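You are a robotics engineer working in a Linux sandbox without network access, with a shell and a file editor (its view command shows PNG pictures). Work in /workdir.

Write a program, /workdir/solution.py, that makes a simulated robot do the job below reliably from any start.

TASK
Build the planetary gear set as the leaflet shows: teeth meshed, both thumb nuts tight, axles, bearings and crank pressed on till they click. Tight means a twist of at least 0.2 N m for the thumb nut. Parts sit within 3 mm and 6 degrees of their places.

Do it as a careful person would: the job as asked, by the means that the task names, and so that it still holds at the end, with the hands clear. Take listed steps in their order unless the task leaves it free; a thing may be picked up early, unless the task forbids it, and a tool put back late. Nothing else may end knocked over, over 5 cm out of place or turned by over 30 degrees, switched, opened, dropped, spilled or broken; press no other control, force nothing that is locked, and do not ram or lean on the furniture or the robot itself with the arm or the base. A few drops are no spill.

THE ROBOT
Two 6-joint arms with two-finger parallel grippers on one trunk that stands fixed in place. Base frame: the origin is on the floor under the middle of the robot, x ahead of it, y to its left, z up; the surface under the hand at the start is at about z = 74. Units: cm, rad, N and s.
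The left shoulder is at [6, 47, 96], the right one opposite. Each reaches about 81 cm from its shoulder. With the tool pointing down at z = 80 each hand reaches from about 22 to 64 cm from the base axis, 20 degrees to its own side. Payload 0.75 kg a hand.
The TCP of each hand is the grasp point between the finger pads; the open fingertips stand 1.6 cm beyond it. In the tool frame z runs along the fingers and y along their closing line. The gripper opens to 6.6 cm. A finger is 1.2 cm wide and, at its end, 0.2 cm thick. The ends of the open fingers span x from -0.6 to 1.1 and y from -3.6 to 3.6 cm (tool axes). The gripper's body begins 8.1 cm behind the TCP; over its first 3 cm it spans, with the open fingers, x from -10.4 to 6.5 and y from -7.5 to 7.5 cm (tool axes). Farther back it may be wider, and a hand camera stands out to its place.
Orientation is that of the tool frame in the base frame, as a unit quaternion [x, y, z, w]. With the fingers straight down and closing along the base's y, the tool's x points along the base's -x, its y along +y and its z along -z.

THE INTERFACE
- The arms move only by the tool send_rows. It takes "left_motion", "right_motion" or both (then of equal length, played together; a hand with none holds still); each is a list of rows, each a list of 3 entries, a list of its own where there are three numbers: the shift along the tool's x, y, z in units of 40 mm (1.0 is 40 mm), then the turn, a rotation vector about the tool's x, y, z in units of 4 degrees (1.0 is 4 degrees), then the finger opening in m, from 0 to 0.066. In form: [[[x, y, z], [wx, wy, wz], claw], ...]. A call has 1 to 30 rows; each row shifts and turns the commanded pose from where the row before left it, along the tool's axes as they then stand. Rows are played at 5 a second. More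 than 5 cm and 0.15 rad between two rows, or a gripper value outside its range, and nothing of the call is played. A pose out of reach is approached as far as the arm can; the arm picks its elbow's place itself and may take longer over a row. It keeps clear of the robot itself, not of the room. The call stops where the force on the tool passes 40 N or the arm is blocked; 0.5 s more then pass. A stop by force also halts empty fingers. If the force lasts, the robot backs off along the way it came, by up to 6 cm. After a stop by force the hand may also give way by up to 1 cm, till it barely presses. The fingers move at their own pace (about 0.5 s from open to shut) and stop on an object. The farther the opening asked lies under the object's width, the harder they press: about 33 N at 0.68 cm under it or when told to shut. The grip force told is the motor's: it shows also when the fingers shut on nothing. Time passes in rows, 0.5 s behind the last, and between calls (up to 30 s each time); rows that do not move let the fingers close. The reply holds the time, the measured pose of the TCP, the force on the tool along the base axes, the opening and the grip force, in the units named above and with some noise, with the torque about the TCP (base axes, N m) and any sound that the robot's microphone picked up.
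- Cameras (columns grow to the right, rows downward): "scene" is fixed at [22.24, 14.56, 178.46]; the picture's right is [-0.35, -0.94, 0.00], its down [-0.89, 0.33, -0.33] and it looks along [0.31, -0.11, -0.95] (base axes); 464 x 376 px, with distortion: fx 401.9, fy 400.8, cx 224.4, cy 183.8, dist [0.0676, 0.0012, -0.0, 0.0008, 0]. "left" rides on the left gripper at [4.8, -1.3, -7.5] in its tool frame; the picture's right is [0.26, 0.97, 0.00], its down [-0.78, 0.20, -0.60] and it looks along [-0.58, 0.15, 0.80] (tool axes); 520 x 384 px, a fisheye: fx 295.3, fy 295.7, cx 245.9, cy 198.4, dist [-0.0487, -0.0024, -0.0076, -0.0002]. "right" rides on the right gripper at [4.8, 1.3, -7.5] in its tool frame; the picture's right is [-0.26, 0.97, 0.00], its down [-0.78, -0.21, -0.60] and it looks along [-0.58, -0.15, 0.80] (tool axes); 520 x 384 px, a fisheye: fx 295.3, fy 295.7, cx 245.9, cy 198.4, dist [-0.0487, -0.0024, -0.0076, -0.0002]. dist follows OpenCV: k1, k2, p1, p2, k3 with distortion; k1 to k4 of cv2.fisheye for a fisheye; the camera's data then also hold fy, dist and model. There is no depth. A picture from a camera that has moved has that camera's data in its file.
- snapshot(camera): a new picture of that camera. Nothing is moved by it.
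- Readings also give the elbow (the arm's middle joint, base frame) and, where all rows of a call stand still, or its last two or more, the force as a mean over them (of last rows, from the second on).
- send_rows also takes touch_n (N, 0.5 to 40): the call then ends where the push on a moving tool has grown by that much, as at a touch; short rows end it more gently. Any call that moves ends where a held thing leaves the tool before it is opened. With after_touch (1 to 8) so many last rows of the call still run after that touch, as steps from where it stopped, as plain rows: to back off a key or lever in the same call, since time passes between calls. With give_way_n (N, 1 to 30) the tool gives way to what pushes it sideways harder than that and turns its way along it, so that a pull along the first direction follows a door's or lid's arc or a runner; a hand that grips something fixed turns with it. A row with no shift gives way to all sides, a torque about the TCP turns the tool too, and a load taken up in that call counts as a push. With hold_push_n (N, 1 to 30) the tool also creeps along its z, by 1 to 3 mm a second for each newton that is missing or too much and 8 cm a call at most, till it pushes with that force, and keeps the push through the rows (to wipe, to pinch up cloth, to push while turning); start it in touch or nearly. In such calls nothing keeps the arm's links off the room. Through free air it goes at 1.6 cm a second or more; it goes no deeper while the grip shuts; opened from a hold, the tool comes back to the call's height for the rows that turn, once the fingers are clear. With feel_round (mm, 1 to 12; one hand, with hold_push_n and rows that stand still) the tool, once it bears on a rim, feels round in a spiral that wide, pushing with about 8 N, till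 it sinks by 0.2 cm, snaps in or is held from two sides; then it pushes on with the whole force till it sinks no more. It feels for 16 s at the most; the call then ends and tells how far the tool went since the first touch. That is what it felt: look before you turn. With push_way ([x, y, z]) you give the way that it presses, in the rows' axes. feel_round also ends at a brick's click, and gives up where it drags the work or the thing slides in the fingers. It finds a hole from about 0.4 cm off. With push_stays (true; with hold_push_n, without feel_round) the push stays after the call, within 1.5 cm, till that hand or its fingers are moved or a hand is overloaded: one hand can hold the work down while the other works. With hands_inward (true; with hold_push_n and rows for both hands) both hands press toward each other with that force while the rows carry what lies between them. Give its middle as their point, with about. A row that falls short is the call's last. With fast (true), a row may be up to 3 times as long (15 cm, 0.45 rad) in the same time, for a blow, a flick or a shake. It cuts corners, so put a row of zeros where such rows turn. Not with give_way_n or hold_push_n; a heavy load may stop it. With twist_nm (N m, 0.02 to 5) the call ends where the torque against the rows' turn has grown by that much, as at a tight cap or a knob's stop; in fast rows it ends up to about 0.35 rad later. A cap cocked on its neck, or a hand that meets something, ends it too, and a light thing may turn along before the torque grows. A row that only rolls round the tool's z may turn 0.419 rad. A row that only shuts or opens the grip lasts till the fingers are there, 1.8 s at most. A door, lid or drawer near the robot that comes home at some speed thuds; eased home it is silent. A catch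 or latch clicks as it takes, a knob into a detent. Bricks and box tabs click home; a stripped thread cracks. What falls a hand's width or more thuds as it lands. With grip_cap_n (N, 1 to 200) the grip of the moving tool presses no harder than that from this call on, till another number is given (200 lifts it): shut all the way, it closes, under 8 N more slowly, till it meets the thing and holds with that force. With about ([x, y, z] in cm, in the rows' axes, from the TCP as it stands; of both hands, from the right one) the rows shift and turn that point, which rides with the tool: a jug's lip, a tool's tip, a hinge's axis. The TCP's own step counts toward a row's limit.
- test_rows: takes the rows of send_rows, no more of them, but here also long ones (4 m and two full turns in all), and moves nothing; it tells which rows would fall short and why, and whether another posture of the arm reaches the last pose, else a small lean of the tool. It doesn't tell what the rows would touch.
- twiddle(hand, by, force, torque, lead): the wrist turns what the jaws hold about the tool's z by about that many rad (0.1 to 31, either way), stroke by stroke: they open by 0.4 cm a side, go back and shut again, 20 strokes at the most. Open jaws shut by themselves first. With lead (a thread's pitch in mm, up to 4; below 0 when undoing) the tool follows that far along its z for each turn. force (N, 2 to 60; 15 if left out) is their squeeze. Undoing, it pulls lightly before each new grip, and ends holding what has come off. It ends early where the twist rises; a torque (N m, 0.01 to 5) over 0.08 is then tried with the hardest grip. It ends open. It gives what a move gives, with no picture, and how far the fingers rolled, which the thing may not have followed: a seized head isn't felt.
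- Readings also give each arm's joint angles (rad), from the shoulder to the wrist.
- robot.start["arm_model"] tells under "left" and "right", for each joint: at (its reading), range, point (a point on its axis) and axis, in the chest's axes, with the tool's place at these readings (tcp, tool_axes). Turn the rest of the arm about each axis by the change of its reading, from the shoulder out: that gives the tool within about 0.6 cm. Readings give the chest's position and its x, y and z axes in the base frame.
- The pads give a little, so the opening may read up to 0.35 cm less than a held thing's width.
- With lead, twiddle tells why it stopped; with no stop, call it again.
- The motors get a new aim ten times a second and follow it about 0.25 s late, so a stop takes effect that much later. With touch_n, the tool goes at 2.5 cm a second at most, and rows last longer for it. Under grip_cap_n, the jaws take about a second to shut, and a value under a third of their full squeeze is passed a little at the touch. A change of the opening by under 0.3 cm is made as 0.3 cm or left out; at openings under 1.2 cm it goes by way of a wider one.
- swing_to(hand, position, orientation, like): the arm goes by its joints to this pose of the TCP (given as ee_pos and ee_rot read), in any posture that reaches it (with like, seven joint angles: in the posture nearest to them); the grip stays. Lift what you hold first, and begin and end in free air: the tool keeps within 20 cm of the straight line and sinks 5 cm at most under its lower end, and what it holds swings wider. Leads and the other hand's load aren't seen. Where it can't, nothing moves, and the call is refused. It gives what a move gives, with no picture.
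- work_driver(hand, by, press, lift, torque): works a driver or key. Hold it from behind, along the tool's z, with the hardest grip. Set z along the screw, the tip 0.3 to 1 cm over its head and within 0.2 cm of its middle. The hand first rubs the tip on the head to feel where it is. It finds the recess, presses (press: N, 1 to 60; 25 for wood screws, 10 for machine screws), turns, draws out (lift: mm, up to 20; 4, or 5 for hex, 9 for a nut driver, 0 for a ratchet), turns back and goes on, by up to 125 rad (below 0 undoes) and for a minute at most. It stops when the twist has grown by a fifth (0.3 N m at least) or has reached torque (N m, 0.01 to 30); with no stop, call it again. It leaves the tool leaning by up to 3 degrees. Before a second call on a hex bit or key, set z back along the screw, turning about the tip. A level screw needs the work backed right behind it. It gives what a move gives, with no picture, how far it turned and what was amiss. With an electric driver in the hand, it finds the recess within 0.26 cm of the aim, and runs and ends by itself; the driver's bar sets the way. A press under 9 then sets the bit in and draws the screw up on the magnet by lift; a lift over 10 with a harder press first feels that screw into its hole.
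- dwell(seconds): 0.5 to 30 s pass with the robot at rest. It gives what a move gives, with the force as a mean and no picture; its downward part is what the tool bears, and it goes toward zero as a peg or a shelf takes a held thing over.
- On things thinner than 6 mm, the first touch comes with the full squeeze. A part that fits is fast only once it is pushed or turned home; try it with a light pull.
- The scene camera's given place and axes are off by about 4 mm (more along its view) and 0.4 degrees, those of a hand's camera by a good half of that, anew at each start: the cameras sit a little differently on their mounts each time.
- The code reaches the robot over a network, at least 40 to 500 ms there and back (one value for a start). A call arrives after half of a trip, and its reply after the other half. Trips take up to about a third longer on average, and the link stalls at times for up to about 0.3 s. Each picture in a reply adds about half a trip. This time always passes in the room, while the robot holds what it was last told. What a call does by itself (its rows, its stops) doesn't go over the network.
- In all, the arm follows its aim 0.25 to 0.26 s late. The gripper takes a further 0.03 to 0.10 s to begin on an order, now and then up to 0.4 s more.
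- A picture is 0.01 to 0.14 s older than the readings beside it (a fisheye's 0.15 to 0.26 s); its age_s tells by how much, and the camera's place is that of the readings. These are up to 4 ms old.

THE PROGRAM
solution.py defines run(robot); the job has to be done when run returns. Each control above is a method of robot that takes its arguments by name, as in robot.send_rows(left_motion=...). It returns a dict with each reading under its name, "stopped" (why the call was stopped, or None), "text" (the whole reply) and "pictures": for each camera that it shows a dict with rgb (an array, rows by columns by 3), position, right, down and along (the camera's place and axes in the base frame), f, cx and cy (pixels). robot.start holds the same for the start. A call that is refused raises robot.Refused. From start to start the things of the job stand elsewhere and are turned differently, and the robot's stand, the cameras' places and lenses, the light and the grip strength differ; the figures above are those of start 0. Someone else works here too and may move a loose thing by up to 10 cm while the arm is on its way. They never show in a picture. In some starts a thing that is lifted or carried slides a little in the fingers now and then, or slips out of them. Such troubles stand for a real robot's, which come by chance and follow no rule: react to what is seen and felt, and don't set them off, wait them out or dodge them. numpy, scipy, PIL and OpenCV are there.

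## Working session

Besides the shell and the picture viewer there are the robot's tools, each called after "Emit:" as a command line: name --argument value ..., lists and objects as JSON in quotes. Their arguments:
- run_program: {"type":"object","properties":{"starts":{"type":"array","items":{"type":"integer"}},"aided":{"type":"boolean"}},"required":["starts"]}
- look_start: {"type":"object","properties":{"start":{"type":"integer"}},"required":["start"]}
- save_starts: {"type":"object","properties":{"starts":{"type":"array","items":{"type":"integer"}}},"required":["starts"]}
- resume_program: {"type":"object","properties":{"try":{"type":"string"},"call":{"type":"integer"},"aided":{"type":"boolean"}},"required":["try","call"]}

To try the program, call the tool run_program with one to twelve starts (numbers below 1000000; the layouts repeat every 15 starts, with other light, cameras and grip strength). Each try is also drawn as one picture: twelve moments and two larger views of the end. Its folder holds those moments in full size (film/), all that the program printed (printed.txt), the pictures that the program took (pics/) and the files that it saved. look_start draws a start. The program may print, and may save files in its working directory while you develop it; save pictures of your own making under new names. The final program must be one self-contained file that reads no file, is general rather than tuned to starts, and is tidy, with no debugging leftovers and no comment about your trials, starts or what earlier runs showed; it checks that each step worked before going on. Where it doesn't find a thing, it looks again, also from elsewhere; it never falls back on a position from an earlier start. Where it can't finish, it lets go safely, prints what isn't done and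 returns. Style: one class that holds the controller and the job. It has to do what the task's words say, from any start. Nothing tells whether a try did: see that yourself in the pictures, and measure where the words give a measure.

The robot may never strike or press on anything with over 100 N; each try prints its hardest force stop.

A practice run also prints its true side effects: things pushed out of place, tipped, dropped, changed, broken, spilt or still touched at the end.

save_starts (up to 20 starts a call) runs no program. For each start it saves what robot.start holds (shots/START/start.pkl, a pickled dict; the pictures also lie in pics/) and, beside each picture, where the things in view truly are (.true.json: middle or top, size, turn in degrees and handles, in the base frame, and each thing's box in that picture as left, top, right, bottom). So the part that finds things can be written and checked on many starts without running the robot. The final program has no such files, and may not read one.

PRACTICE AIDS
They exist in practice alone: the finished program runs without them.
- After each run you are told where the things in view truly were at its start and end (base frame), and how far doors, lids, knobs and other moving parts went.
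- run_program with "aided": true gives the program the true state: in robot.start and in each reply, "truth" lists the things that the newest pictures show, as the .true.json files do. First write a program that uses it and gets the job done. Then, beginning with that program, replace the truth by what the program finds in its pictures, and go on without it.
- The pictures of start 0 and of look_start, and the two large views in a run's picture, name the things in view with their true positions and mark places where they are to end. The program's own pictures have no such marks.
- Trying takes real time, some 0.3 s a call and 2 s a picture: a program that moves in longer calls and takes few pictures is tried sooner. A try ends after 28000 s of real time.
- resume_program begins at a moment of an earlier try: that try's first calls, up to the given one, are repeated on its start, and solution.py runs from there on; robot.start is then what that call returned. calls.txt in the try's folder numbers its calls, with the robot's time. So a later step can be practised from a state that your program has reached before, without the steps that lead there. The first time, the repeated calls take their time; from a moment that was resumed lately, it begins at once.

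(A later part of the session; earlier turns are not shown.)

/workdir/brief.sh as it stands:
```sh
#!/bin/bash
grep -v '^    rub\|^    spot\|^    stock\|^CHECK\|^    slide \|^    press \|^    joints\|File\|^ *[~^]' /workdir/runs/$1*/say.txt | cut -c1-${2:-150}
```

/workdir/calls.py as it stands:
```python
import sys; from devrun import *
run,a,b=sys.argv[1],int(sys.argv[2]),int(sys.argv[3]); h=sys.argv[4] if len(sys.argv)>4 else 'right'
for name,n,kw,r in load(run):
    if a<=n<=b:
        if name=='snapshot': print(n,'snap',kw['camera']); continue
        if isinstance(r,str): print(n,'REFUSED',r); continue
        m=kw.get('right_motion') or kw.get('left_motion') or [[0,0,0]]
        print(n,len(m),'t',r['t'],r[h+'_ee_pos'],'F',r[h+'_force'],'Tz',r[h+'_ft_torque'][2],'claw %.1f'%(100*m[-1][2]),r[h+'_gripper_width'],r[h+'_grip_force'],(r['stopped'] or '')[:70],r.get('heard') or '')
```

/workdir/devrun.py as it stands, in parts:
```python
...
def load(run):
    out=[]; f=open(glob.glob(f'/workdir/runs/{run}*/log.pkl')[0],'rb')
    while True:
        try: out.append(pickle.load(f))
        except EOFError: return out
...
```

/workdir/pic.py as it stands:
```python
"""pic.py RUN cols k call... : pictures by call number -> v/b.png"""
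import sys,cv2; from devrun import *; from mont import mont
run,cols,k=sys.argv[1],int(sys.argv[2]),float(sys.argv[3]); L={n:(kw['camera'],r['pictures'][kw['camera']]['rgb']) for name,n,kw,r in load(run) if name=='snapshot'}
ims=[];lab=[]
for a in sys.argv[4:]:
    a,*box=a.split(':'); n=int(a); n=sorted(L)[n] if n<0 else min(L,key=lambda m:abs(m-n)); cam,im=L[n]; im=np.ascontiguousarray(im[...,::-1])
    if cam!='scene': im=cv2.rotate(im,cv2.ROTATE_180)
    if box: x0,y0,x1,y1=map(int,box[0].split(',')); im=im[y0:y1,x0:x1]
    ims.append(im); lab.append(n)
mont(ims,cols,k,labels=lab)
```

```bash
cd /workdir; head -30 /tmp/cpu.log; ls -la --time-style=full-iso runs/037*/say.txt | cut -c30-; ./brief.sh 037_start3 | sed -n '/===== -1/,$p'
```

```text
17:27:11
%CPU   RSS COMMAND
 0.2 13448 /process_api --firecracker-init --addr 0.0.0.0:2024 --max-ws-buffer-size 32768 --block-local-connec
 0.0     0 [kdamond.0]
 0.0     0 [kworker/1:1-cgroup_pidlist_destroy]
17:29:11
%CPU   RSS COMMAND
17:31:11
%CPU   RSS COMMAND
17:33:11
%CPU   RSS COMMAND
17:35:11
%CPU   RSS COMMAND
 0.6     0 [kdamond.0]
8 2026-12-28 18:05:44.862712197 +0000 runs/037_start1/say.txt
0 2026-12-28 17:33:11.454632889 +0000 runs/037_start3/say.txt
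3 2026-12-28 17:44:58.613680119 +0000 runs/037_start4/say.txt
6 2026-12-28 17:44:28.390544841 +0000 runs/037_start9/say.txt
===== -1  67 76
    plan [28.7 13.9 20. ] 
    gripped nut [1.5 0.7 1.8] 2.56 0.0 
    gripped sleeve [ 1.4  0.9 -0.3] 1.65 0.0 
    gripped sleeve [ 1.1  0.1 -0.2] 1.67 4.0 
    pulled [0.3 0.4 3.3] [ 5.1  3.9 -6.8] 
    plate [  53.3  -14.1 -110. ] off by 1.06 7.52 
    plan [2.  2.8 3.8] 
    pulled [0.6 0.8 3.4] [ 5.8  6.7 -2.7] 
    plate [ 47.7 -18.  -99.2] off by -4.21 -0.17 
===== 0 bearing 164 173
    fetch bearing 7.48 
    gripped bearing [ 0.4 -0.4 -0.2] 2.03 8.0 
    held bearing 0.88 44 [-0.2  0.2  0.2] [-0.2 -0.6  0. ] 0.91 48 [-2.7 -0.4  4. ] [-1.6 -6.  -0. ] 
    STOPPED stopped in row 4 (right hand): the held thing left the tool; the commanded pose is now the measured one stopped in row 4 (right hand): the
    MISHAP the bearing slipped out of the fingers stopped in row 4 (right hand): the held thing left the tool; the commanded pose is now the measured 
    fetch bearing -0.01 
    gripped bearing [-0.3 -0.1 -3. ] 2.07 0.0 
    held bearing 0.9 45 [ 0.4 -0.1 -0.6] [ 0.6 -0.3 -0. ] 0.92 46 [ 0.2 -0.1 -0.4] [ 0.4 -1.2 -0. ] 
    entered bearing True 
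    pressed [-2.2 -1.1 -0.1] 1.37 
    OFF bearing [-0.1  0.  -0.9] 
===== 1 axle 227 244
    fetch axle 6.43 
    gripped axle [ 1.4 -0.  -0.2] 0.67 20.0 
    STOPPED stopped in row 6 (right hand): the held thing left the tool; the commanded pose is now the measured one stopped in row 6 (right hand): the
    MISHAP the axle slipped out of the fingers stopped in row 6 (right hand): the held thing left the tool; the commanded pose is now the measured one
Traceback (most recent call last):
RuntimeError: the axle is nowhere to be seen

FAILED 1 RuntimeError('the axle is nowhere to be seen')
```

```bash
cd /workdir; grep -n -B8 'MISHAP' runs/037_start3/say.txt | cut -c1-130 | grep -v stock | head -30; python3 calls.py 037_start3 172 190; python3 calls.py 037_start3 236 250; python3 - <<'E'
from devrun import *
print([(n,kw['camera'][0]) for name,n,kw,r in load('037_start3') if name=='snapshot' and n>160])
E
```

```text
211-===== 0 bearing 164 173
212-    fetch bearing 7.48 
213-    spot bearing 0.98 55 [ 1.1 -6.4 -0.3] [ 0.1  0.1 -0. ] 
214-    spot bearing 0.95 53 [ 0.4  0.1 -0.7] [-0.  0.  0.] 
215-    gripped bearing [ 0.4 -0.4 -0.2] 2.03 8.0 
216-    spot plate 0.91 91 [0.2 0.3 0. ] [ 0.1 -0.   0.1] [0.1 0.1 0.2] 
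217-    held bearing 0.88 44 [-0.2  0.2  0.2] [-0.2 -0.6  0. ] 0.91 48 [-2.7 -0.4  4. ] [-1.6 -6.  -0. ] 
218-    STOPPED stopped in row 4 (right hand): the held thing left the tool; the commanded pose is now the measured one stopped in
219:    MISHAP the bearing slipped out of the fingers stopped in row 4 (right hand): the held thing left the tool; the commanded p
--
260-    OFF bearing [-0.1  0.  -0.9] 
261-CHECKPOINT 0 227
262-===== 1 axle 227 244
263-    fetch axle 6.43 
264-    spot axle 0.88 35 [-6.7 -5.1 -0. ] [-0.1 -0.   0. ] 
265-    spot axle 0.9 36 [ 1.3 -0.2 -0.7] [-0.1 -0.1 -0. ] 
266-    gripped axle [ 1.4 -0.  -0.2] 0.67 20.0 
267-    STOPPED stopped in row 6 (right hand): the held thing left the tool; the commanded pose is now the measured one stopped in
268:    MISHAP the axle slipped out of the fingers stopped in row 6 (right hand): the held thing left the tool; the commanded pose
172 4 t 298.7 [62.96, -37.0, 78.99] F [-3.7, -0.4, 1.7] Tz 0.0 claw 4.0 4.01 0.1  
173 4 t 300.3 [62.68, -37.0, 78.52] F [-4.2, -0.5, 0.1] Tz 0.0 claw 4.0 4.01 0.1  
174 4 t 301.9 [62.95, -36.91, 78.42] F [-1.7, -0.5, 1.6] Tz -0.05 claw 4.0 4.01 0.1  
175 4 t 303.4 [62.75, -36.95, 78.29] F [-0.8, -0.5, 1.5] Tz 0.07 claw 4.0 4.01 0.0  
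176 1 t 304.6 [62.68, -36.95, 78.28] F [-4.1, -0.5, 2.1] Tz -0.02 claw 0.0 2.03 33.1  
177 7 t 306.7 [62.34, -37.09, 80.09] F [1.6, -0.4, -2.3] Tz 0.0 claw 0.0 2.03 33.0  
178 4 t 308.3 [62.18, -37.27, 88.07] F [-0.3, 0.2, -2.5] Tz -0.01 claw 0.0 2.03 33.3  
179 11 t 311.2 [47.74, -17.82, 89.07] F [4.6, 2.0, -1.2] Tz -0.01 claw 0.0 2.03 32.9  
180 6 t 313.2 [47.54, -17.84, 79.32] F [-2.2, -0.3, 0.9] Tz 0.02 claw 0.0 2.03 32.9  
181 1 t 314.2 [47.54, -17.84, 79.3] F [-1.1, -1.5, 1.4] Tz 0.01 claw 0.0 2.03 33.1  
182 snap right
183 4 t 316.2 [47.83, -17.78, 78.66] F [-0.8, -1.4, 1.6] Tz -0.01 claw 0.0 0.0 25.2 stopped in row 4 (right hand): the held thing left the tool; the comma 
184 3 t 317.6 [47.88, -17.83, 80.54] F [-0.3, 0.1, -2.9] Tz -0.01 claw 0.0 0.0 25.5  
185 4 t 319.2 [47.93, -17.87, 88.68] F [0.6, -0.2, -2.1] Tz -0.01 claw 0.0 0.0 25.4  
186 5 t 320.9 [42.82, -21.45, 93.98] F [4.8, 2.7, 0.1] Tz 0.0 claw 0.0 0.0 25.6  
187 1 t 322.3 [42.69, -21.47, 93.97] F [4.1, 2.3, 0.0] Tz 0.0 claw 6.6 6.55 0.1  
188 snap right
189 5 t 325.4 [48.35, -17.33, 88.71] F [-3.8, -3.9, -0.4] Tz 0.01 claw 6.6 6.55 0.0  
190 3 t 326.7 [48.58, -17.27, 84.84] F [0.0, 1.2, 1.6] Tz -0.01 claw 6.6 6.55 0.1  
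236 4 t 387.9 [67.01, -37.51, 78.57] F [-0.8, -0.3, 1.8] Tz 0.0 claw 2.6 2.58 0.0  
237 4 t 389.5 [66.61, -37.66, 78.08] F [-5.2, -0.8, 0.8] Tz 0.01 claw 2.6 2.58 0.0  
238 4 t 391.2 [67.05, -37.65, 78.1] F [-3.8, -0.2, 1.5] Tz 0.03 claw 2.6 2.58 0.1  
239 4 t 392.7 [66.69, -37.63, 77.9] F [-2.7, -0.7, 1.1] Tz 0.02 claw 2.6 2.58 0.0  
240 1 t 393.9 [66.7, -37.62, 77.9] F [-2.0, -0.8, 1.6] Tz -0.03 claw 0.0 0.67 33.1  
241 7 t 396.1 [66.49, -37.65, 79.68] F [1.4, 0.3, -3.5] Tz 0.0 claw 0.0 0.67 33.1  
242 4 t 397.6 [66.35, -37.77, 87.94] F [0.2, 0.1, -2.5] Tz -0.02 claw 0.0 0.67 32.7  
243 20 t 402.4 [47.47, -22.0, 89.25] F [5.2, 2.7, -0.9] Tz 0.07 claw 0.0 0.67 33.0  
244 6 t 404.4 [47.09, -21.79, 80.91] F [0.1, -0.4, 2.9] Tz 0.03 claw 0.0 0.0 25.4 stopped in row 6 (right hand): the held thing left the tool; the comma 
245 3 t 405.8 [46.94, -21.94, 82.7] F [0.9, -0.6, -2.1] Tz -0.01 claw 0.0 0.0 25.7  
246 3 t 407.2 [46.95, -21.94, 88.66] F [0.4, -0.7, -2.7] Tz -0.03 claw 0.0 0.0 25.5  
247 16 t 411.1 [42.04, -24.61, 94.0] F [4.1, 2.8, -0.5] Tz -0.03 claw 0.0 0.0 26.2  
248 1 t 412.5 [41.92, -24.7, 94.04] F [5.2, 2.9, 0.9] Tz -0.04 claw 6.6 6.59 0.0  
249 snap right
250 8 t 415.7 [43.94, -26.85, 93.59] F [-1.3, -1.0, -0.6] Tz 0.01 claw 6.6 6.59 0.0  
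[(164, 'r'), (168, 'r'), (171, 'r'), (182, 'r'), (188, 'r'), (192, 'r'), (195, 'r'), (207, 'r'), (214, 'r'), (227, 'r'), (232, 'r'), (235, 'r'), (249, 'r'), (252, 'r'), (255, 'r'), (258, 'r'), (261, 'r'), (264, 'r'), (267, 'r'), (270, 'r'), (273, 'r'), (276, 'r'), (280, 'l'), (283, 'l'), (286, 'l'), (289, 'l'), (292, 'l'), (295, 'l'), (298, 'l'), (299, 's'), (300, 'l')]
```

```bash
cd /workdir; python3 pic.py 037_start3 3 .8 182 188 195 207 249 252; cat runs/037_start3/calls.txt | sed -n '183,185p;244,246p' | cut -c1-200; python3 - <<'E'
from devrun import *
for name,n,kw,r in load('037_start3'):
    if n in (183,244): print(r['text'][:200], r.get('heard'))
E
```

```text
183 316.2 s send_rows
184 317.6 s send_rows
185 319.2 s send_rows
244 404.4 s send_rows
245 405.8 s send_rows
246 407.2 s send_rows
t: 316.2
left_ee_pos: [32.37, 46.0, 96.19]
left_ee_rot: [0.009, 1.0, 0.002, 0.015]
left_force: [0.3, -0.6, -0.6]
left_ft_torque: [0.03, -0.01, -0.03]
left_gripper_width: 6.59
left_grip_force: 0.0
left None
t: 404.4
left_ee_pos: [32.37, 46.0, 96.19]
left_ee_rot: [0.009, 1.0, 0.002, 0.015]
left_force: [-0.5, -0.3, -0.4]
left_ft_torque: [-0.01, 0.01, 0.0]
left_gripper_width: 6.59
left_grip_force: 0.1
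left_ None
```

View /workdir/v/b.png

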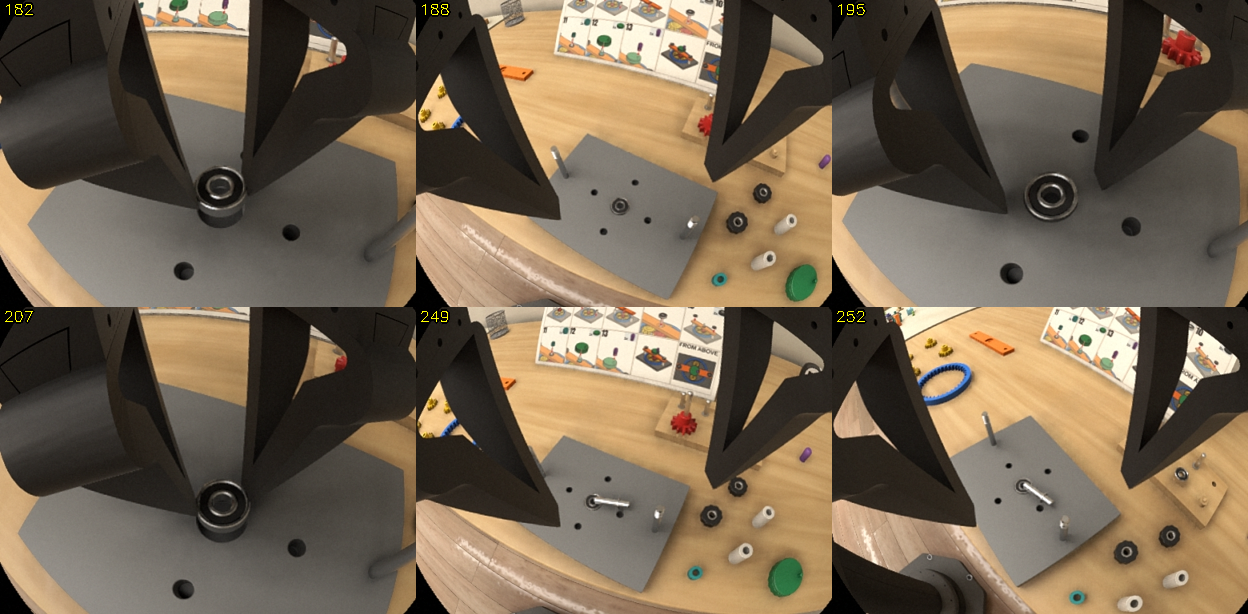

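```bash
cd /workdir; for s in 1 4 9; do echo "## $s"; grep 'held \|STOPPED\|MISHAP\|entered.*False' runs/037_start$s/say.txt | cut -c5-135; done | awk '{printf "%s\n",$0}' | grep -v 'torque grew' | sed 's/  */ /g' | head -70; for s in 4 9; do sed -n '/===== 13/,$p' runs/037_start$s/say.txt | cut -c1-130 | grep -v 'stock\|~~' | head -34; done
```

```text
## 1
held bearing 0.98 51 [-1.2 0. 0.8] [-1.1 -1.5 0. ] 0.98 51 [-2.1 -0.1 2. ] [-1.4 -3.7 -0. ] 
held axle 0.28 13 [-1.6 -0.8 1. ] [ 1.7 -1.9 0. ] 0.36 18 [-1.1 -0.7 0.2] [0. 1.5 0. ] 
held axle 0.6 29 [-0.8 -0.3 -1.2] [ 1.3 -3.4 -0. ] 0.48 25 [-1.2 -0.5 0.8] [-0.2 1.8 -0. ] 
held axle 0.67 35 [-1.3 -0.7 1.3] [ 1.5 -1.8 0. ] 0.72 34 [ 0.5 0.2 -4.9] [ 0.6 -3.1 0. ] 
held axle 0.44 22 [-2.1 -0.1 1.2] [-0.9 -2.4 -0. ] 0.47 26 [-1.7 -0.1 0.4] [-1.2 0.8 0. ] 
held ring 0.82 87 [-1.4 -0. 0. ] [0.6 0.4 0.1] 0.83 88 [-1.4 0. 0. ] [0.6 0.4 0.1] 
held ring 0.81 87 [-0. -0. -0.] [-0.1 0. -0.2] 0.8 86 [-0. -0. -0.] [-0.1 -0.1 -0.2] 
held planet 0.86 55 [-0.6 -0.2 -0.2] [-0.6 -0.1 -0.4] 0.86 54 [-0.7 -0.2 0. ] [-0.7 0. -0.3] 
held planet 0.91 59 [-0.6 -0.1 0.1] [-0.7 0.2 -1.2] 0.91 59 [-0.7 -0.1 0.4] [-0.7 0.2 -1.2] 
held planet 0.85 53 [-0.5 -0.6 0.3] [ 0.6 0. -0.4] 0.86 54 [-0.7 -0.6 0.7] [ 0.6 0.2 -0.3] 
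held planet 0.71 50 [-0.4 0.2 -0.4] [-0.7 -0.4 -1.2] 0.73 53 [-0.4 0. -0.3] [-0.2 -0.3 -1. ] 
held sun 0.68 36 [ 0.1 -0. -1.2] [ 0.9 -1. -0.3] 0.7 37 [ 0.1 0.1 -1.6] [ 0.6 -1.4 -0.4] 
held sleeve 0.66 39 [ 0.1 0.1 -1. ] [ 0.1 -0.1 0. ] 0.71 41 [ 0.7 0.2 -2.8] [ 0.3 -0.3 -0. ] 
held sleeve 0.64 38 [-0. 0.1 -0.6] [-0.5 0.2 -0. ] 0.69 42 [ 0.9 0.4 -3.1] [-0.4 0.1 0. ] 
held bridge 0.45 38 [-0.4 0. -0.1] [-0.8 -0.4 -0.5] 0.42 35 [-2.8 -0.1 1. ] [-0.6 0.1 -0.4] 
held bridge 0.45 39 [-0.4 0. -0.3] [-0.8 -0.1 -0.3] 0.45 38 [-2.2 -0.1 0.8] [-0.5 0.2 -0.3] 
held bearing 0.71 36 [-1.2 0.2 0.3] [-0.6 -1.1 0. ] 0.9 47 [-3.3 -0.4 3.8] [-0.4 -4.9 -0. ] 
held nut 0.96 54 [-0.8 -0.2 -0.2] [-0.4 -0. 0.1] 0.96 54 [-0.9 -0.2 -0.1] [-0.5 -0.2 0.2] 
held nut 1.0 58 [-0.3 -0.2 0. ] [-0.2 0.6 0.6] 1.0 58 [-0.3 -0.3 0. ] [-0.2 0.6 0.4] 
held collar 0.43 20 [-0.2 0.6 -1.3] [-1.1 0.1 0. ] 0.34 14 [-2.3 -1.1 -8.3] [ 1. -17.2 0. ] 
held crank 0.84 52 [-0.2 -0.2 0.5] [ 2.6 -1.2 -0. ] 0.79 49 [-0.4 -0.2 0.9] [ 2.6 -2.1 0. ] 
held knob 0.89 41 [-0.3 -0.6 0.3] [-0.4 -0.1 -0. ] 0.88 35 [ 0.6 -0.2 -3.1] [-0.5 -3. -0. ] 
## 4
held bearing 0.9 45 [-1.2 0.3 1. ] [-2.5 -1.1 -0. ] 0.88 44 [-2.3 0. 2.8] [-2.5 -3.2 -0. ] 
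held axle 0.5 23 [-1.3 -0.1 -0.7] [ 0.2 -3.2 -0. ] 0.6 28 [-2.1 -0.6 3. ] [-0.6 4.3 0. ] 
held axle 0.62 25 [-1.3 0.1 0.1] [-0.7 -0.5 -0. ] 0.73 33 [-2.9 -0.5 5.2] [-1.2 3.1 -0. ] 
held axle 0.7 31 [-0.3 0. -0.6] [ 0.3 -3. 0. ] 0.71 30 [ 1.9 0.8 -7. ] [ 0.5 -4.5 0. ] 
held axle 0.59 29 [-1.3 0. -0.2] [-0.4 -3.1 0. ] 0.52 25 [ 0.7 0.7 -7.2] [ 0.5 -6. 0. ] 
held ring 0.86 79 [-0.1 -0.2 -0.2] [0.3 0.4 0. ] 0.87 80 [-0.1 -0.2 -0.2] [0.3 0.4 0. ] 
held ring 0.86 80 [-0. -0. -0.1] [ 0.1 -0.2 0. ] 0.86 78 [-0. -0. -0.1] [ 0.1 -0.2 0. ] 
held planet 0.86 54 [-1. -0.3 0.2] [ 0.3 -0.6 -0.7] 0.84 53 [-1.2 -0.3 0.7] [ 0.2 -0.5 -0.8] 
held planet 0.85 53 [-1.7 -0.2 0.2] [ 0.7 -0.8 0.2] 0.89 58 [-2.2 -0.3 1.3] [ 0.5 -0.4 0.3] 
held planet 0.84 53 [-1.5 -0.1 0.2] [ 0.1 -0.6 -0.2] 0.87 55 [-1.9 -0.2 1. ] [ 0. -0.5 -0.2] 
held planet 0.84 54 [-1.9 0.1 -0.8] [-0.5 -0.6 -0.5] 0.84 53 [-2. 0.1 -0.5] [-0.5 -0.7 -0.6] 
held sun 0.67 35 [-0.2 0.2 0.4] [ 0.1 -0.7 -0.5] 0.67 35 [-1.4 0.4 0.4] [-0.8 -4.5 -1.1] 
held sleeve 0.88 49 [-0.4 -0. 0.5] [-0. 0.6 -0. ] 0.89 50 [-0.6 -0.1 1.1] [-0.1 0.7 -0. ] 
held sleeve 0.59 34 [0.1 0. 0.4] [-0.5 0.8 0. ] 0.62 36 [-0.2 -0.1 1.8] [-0.6 1.4 0. ] 
held = self.lay_ring(part, held, seat) if kind == "ring" else self.insert(part, held, lowest, mouth)
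held = self.hover(part, held, seat, over)
## 9
held bearing 0.84 41 [-0.8 0. 0.6] [-0.9 -1.7 -0. ] 0.88 45 [-2.1 -0.3 2.8] [-0.6 -4. -0. ] 
held axle 0.51 28 [ 0.1 -0.1 -0.4] [-0.4 0.7 0. ] 0.48 26 [-0.6 -0.3 1.5] [-0.7 2.8 0. ] 
held axle 0.64 35 [-0.3 -0.1 -0.6] [-0.2 -2. 0. ] 0.65 35 [ 0.1 0.1 -2.2] [ 0.3 -4.1 -0. ] 
held axle 0.7 39 [-0.7 -0.3 0.8] [-0.3 1.1 0. ] 0.75 42 [-1.4 -0.6 3.1] [-0.8 3.8 0. ] 
held axle 0.58 32 [-1.1 -0.4 0.2] [ 1.1 -3.1 0. ] 0.59 30 [ 0.5 0.3 -5.6] [ 0.3 -4.6 -0. ] 
held ring 0.74 73 [-0.1 0.1 0.3] [ 0.4 -0. -0.1] 0.73 72 [-0. 0.1 0.3] [ 0.3 -0. -0.2] 
held ring 0.75 76 [-0.1 0. -0. ] [-0.1 -0. -0.1] 0.74 75 [-0.1 0. 0. ] [-0.1 -0. -0.2] 
held planet 0.9 60 [-0.1 -0.1 0. ] [-0.3 -0.8 -0.2] 0.87 59 [-0.1 -0. -0.1] [-0.4 -1. -0.2] 
held planet 0.89 63 [-0.1 -0.7 0.3] [ 1. 0.2 -0.3] 0.9 63 [-0.2 -0.7 0.5] [ 0.9 0.2 -0.3] 
held planet 0.81 54 [ 0.2 -0.1 -0. ] [-0.1 -0.2 4.2] 0.81 54 [ 0.2 -0.1 -0.1] [-0. -0.4 4.2] 
held planet 0.77 50 [-0.8 0. -1.1] [-0.4 -1. -1.1] 0.75 48 [-0.9 0.1 -0.9] [-0.6 -1.3 -1.3] 
held sun 0.69 31 [-0. 0.2 0.2] [-0. 0.8 0.2] 0.7 32 [-0. 0.1 0.5] [-0. 1.3 0.4] 
held sleeve 0.72 38 [ 1.1 -0.1 1.5] [-0.3 1.9 0. ] 0.74 39 [ 1.2 -0.1 1.4] [-0.3 2.1 0. ] 
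held sleeve 0.73 46 [ 0.3 -0.2 -0.8] [ 0.3 -0.3 0. ] 0.75 47 [ 0.5 -0.1 -1.6] [ 0.4 -0.7 0. ] 
MISHAP the bridge isn't where it was 
===== 13 bridge 808 955
    pass bridge 0.0 
    spot bridge 1.0 138 [ 3.4 -0.5 -0.2] [ 0.   0.1 -0.9] 
    spot bridge 1.0 125 [ 0.6 -0.1  0.1] [-0.  0. -0.] 
    hook [ 0.  -0.   0.8] [-5.9  2.5  1.6] 
    draw [66.1 18.4 74.6] [ 6.2 -3.1  1.2] 
    draw [61.2 20.7 74.7] [ 4.7 -2.  -2.4] 
    draw [56.4 22.9 74.8] [ 3.9 -1.7 -3.1] 
    draw [51.5 25.  75. ] [ 3.5 -1.4 -1.2] 
    pass bridge 6.08 
    spot bridge 0.99 126 [-2.9 -1.6 -1.2] [ 0.1 -0.  -1.1] 
    spot bridge 0.99 120 [-0.4 -0.3  0.3] [-0.  0. -0.] 
    gripped bridge [ 1.6 -0.1  0.1] 3.13 4.0 
    fetch bridge 6.03 
    spot bridge 0.95 92 [-0.3 -0.5 -0.1] [-0.  -0.   1.1] 
    spot bridge 0.99 95 [ 0.8 -0.2 -0.4] [-0.  -0.  -0.1] 
    gripped bridge [ 0.4 -1.3 -0.3] 3.13 8.0 
    spot plate 0.67 185 [-0.4 -0.4  0.4] [ 0.1  0.1 -0. ] [0.2 0.3 0.4] 
Traceback (most recent call last):
  File "/workdir/job.py", line 18, in drive
    else: b.do_step(*STEPS[k]); checkpoint(b,str(k))
  File "/workdir/gear.py", line 1732, in do_step
    self.persist(self.install, part, seat, mouth)
  File "/workdir/gear.py", line 1722, in persist
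    return action(part, *arguments)
  File "/workdir/gear.py", line 1680, in install
    held = self.lay_ring(part, held, seat) if kind == "ring" else self.insert(part, held, lowest, mouth)
  File "/workdir/gear.py", line 1560, in insert
    held = self.hover(part, held, seat, over)
  File "/workdir/gear.py", line 1533, in hover
    self.travel(hand, shifted(tool, (back * tool[:3, 0] + aside * tool[:3, 1]) * [1, 1, 0]))
  File "/workdir/gear.py", line 1247, in travel
    self.go(hand, goal, pace=2.5)
  File "/workdir/gear.py", line 873, in go
===== 13 bridge 803 904
    pass bridge 0.0 
    spot bridge 1.0 138 [-1.4 -0.2  0.9] [ 0.  -0.   0.1] 
    spot bridge 1.0 133 [ 0.4 -0.2  0.2] [0. 0. 0.] 
    hook [ 0.2 -0.1  0.8] [-4.7  3.2  2.5] 
    draw [68.3 20.5 74.7] [ 7.2 -3.3  0. ] 
    draw [62.6 22.7 74.7] [ 4.  -2.3 -1.6] 
    draw [58.2 24.2 74.7] [ 3.7 -1.3 -1.6] left hand out of reach, approached as far as the arm can: row 9 (row 9: the arm can't t
    draw [50.  27.7 74.9] [ 2.3 -4.4  9.6] 
    pass bridge 6.06 
    spot bridge 0.0 0 [0. 0. 0.] [ 0. -0.  0.] 
    MISHAP the bridge isn't where it was 
    spot collar 0.0 0 [0. 0. 0.] [0. 0. 0.] 
    spot collar 0.0 0 [0. 0. 0.] [0. 0. 0.] 
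    spot crank 1.0 76 [ 0.5  1.5 -0.1] [ 0. -0. -0.] 
    spot knob 0.98 102 [ 0.5  1.3 -0.2] [-0. -0. -0.] 
    spot collar 0.9 61 [ 0.1  1.  -0. ] [-0. -0. -0.] 
    spot nut 0.91 73 [-0.6 -0.8  0.2] [-0.1  0.  21.6] 
    spot nut 0.0 0 [0. 0. 0.] [0. 0. 0.] 
    spot nut 0.0 0 [0. 0. 0.] [0. 0. 0.] 
    spot nut 0.0 0 [0. 0. 0.] [0. 0. 0.] 
    spot crank 1.0 76 [-0.1  0.5 -0.1] [-0.  0.  0.] 
    spot knob 0.96 97 [-0.4  0.4 -0.2] [-0.1 -0.  -0. ] 
    spot collar 1.0 68 [-0.5  0.5 -0. ] [0.  0.1 0. ] 
    spot nut 0.95 76 [-0.   0.3  0.7] [-0.  -0.   5.6] 
    spot nut 0.31 4 [ 0.8 -1.6  0. ] [  0.   -0.  -15.8] 
    spot nut 0.95 76 [-0.4  0.5  1. ] [  0.    0.  -11.2] 
    spot nut 0.0 0 [0. 0. 0.] [0. 0. 0.] 
    spot nut 0.22 2 [-2.2 -5.8 -0.2] [ 0.  -0.  17.4] 
    spot crank 1.0 76 [-0.7 -0.3 -0.1] [ 0. -0. -0.] 
    spot knob 0.97 94 [-0.5 -0.2 -0.2] [-0.  -0.1  0. ] 
    spot collar 1.0 68 [-0.8 -0.1 -0.1] [-0.  0.  0.] 
    spot nut 0.88 58 [0.1 1.7 0.8] [ 0.  -0.  29.6] 
    spot nut 0.75 60 [-2.3  5.   0.4] [ 0. -0. 10.] 
```

```bash
cd /workdir; grep -h 'out of reach' runs/037_start9/say.txt | head -2; python3 calls.py 037_start9 812 832 left; python3 - <<'E'
from devrun import *
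for name,n,kw,r in load('037_start9'):
    if 815<n<826 and name=='send_rows': print(n,r['left_joint angles'])
print([(n,kw['camera'][0]) for name,n,kw,r in load('037_start9') if name=='snapshot' and n>800])
E
```

```text
    draw [58.2 24.2 74.7] [ 3.7 -1.3 -1.6] left hand out of reach, approached as far as the arm can: row 9 (row 9: the arm can't take that pose from this posture; short by 0.7 cm and 0.017 rad)
812 7 t 1236.7 [69.71, 18.82, 78.81] F [-6.1, 2.6, 1.4] Tz -0.03 claw 6.6 6.58 0.1  
813 1 t 1237.5 [69.73, 18.81, 78.82] F [-5.0, 2.0, 1.4] Tz -0.01 claw 6.6 6.58 0.0  
814 snap left
815 1 t 1238.9 [69.85, 18.82, 78.89] F [-1.2, 1.6, 1.3] Tz 0.0 claw 0.0 0.0 26.3  
816 4 t 1240.3 [69.99, 18.76, 78.1] F [0.0, -1.1, 1.9] Tz -0.01 claw 0.0 0.0 25.3  
817 4 t 1241.8 [69.8, 18.89, 77.31] F [-5.1, 2.7, 2.0] Tz 0.03 claw 0.0 0.0 25.4  
818 4 t 1243.3 [69.8, 18.87, 77.05] F [-4.7, 3.2, 2.5] Tz -0.01 claw 0.0 0.0 25.6  
819 4 t 1244.7 [68.12, 19.69, 76.88] F [7.2, -3.3, 0.0] Tz 0.02 claw 0.0 0.0 26.2  
820 12 t 1247.7 [62.58, 22.02, 76.88] F [4.0, -2.3, -1.6] Tz -0.03 claw 0.0 0.0 25.3  
821 11 t 1250.1 [58.21, 23.54, 76.89] F [3.7, -1.3, -1.6] Tz 0.03 claw 0.0 0.0 25.8  
822 30 t 1256.7 [51.41, 24.51, 76.78] F [2.7, -2.0, 5.7] Tz -0.03 claw 0.0 0.0 26.0  
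823 14 t 1260.2 [49.67, 26.26, 76.81] F [2.3, -4.4, 9.6] Tz -0.06 claw 0.0 0.0 25.4  
824 6 t 1262.2 [51.28, 27.24, 79.17] F [-0.4, -0.2, -1.7] Tz -0.03 claw 0.0 0.0 25.6  
825 30 t 1269.7 [47.14, 28.75, 87.59] F [3.3, -2.1, -1.7] Tz 0.0 claw 6.6 6.58 0.0  
826 5 t 1271.3 [46.86, 28.83, 88.09] F [3.2, -1.6, -1.6] Tz 0.01 claw 6.6 6.58 0.1  
827 26 t 1273.9 [48.96, 28.96, 88.14] F [-3.4, 1.9, 0.9] Tz 0.05 claw 6.6 6.58 0.1  
828 22 t 1275.2 [48.97, 28.69, 88.08] F [-3.2, 1.5, 0.8] Tz 0.12 claw 6.6 6.58 0.1  
829 1 t 1276.2 [48.99, 28.67, 88.08] F [-1.0, 1.2, 1.5] Tz 0.1 claw 6.6 6.58 0.0  
830 snap left
831 3 t 1277.2 [48.91, 28.78, 88.22] F [-0.2, 1.1, -1.4] Tz 0.04 claw 6.6 6.58 0.0  
832 1 t 1278.0 [49.05, 28.72, 89.1] F [1.0, -0.3, -3.1] Tz 0.03 claw 6.6 6.58 0.0  
816 [0.415, 1.066, 0.0, 0.93, 0.005, 0.403, 0.01]
817 [0.415, 1.079, 0.0, 0.932, 0.003, 0.403, 0.014]
818 [0.414, 1.084, 0.0, 0.93, 0.007, 0.398, 0.012]
819 [0.414, 1.012, 0.0, 1.082, -0.005, 0.319, 0.003]
820 [0.415, 0.833, 0.0, 1.466, 0.017, 0.117, -0.019]
821 [0.422, 0.724, 0.0, 1.695, 0.012, 0.009, -0.003]
822 [0.468, 0.593, 0.0, 1.922, -0.752, 0.026, 0.798]
823 [0.445, 0.55, 0.0, 2.005, -0.73, 0.005, 0.747]
824 [0.415, 0.506, 0.0, 2.021, 0.188, -0.054, -0.211]
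825 [0.429, 0.182, 0.0, 2.203, 2.615, -0.051, -2.609]
[(803, 'r'), (809, 'l'), (814, 'l'), (830, 'l'), (835, 'l'), (838, 'l'), (841, 'l'), (845, 'l'), (848, 'l'), (851, 'l'), (855, 'l'), (859, 'l'), (862, 'l'), (865, 'l'), (870, 'r'), (873, 'r'), (876, 'r'), (879, 'r'), (882, 'r'), (885, 'r'), (888, 'r'), (889, 's'), (890, 'r')]
```

```bash
cd /workdir && ls && wc -l src/*.py
```

```text
__pycache__
an1.py
ba.py
brief.sh
build.py
cal0.py
calls.py
crank.py
crop.py
dev.py
devrun.py
dims.py
dims2.py
ed.py
final.py
fing.py
fit0.py
gear.py
geo.py
handview.py
j2.py
j3.py
job.py
joints.py
kin.py
knob.py
maps.py
mont.py
nut.py
off.py
ortho.py
pic.py
pics
plan.py
plotsweep.py
res.sh
runs
shots
solution.py
src
start0
surv.py
t1.py
t2.py
t3.py
up.py
v
vis.py
  169 src/a_head.py
  228 src/b_shapes.py
  362 src/c_vision.py
  424 src/d_control.py
  208 src/e_hand.py
   98 src/f_site.py
  243 src/g_job.py
 1732 total
```

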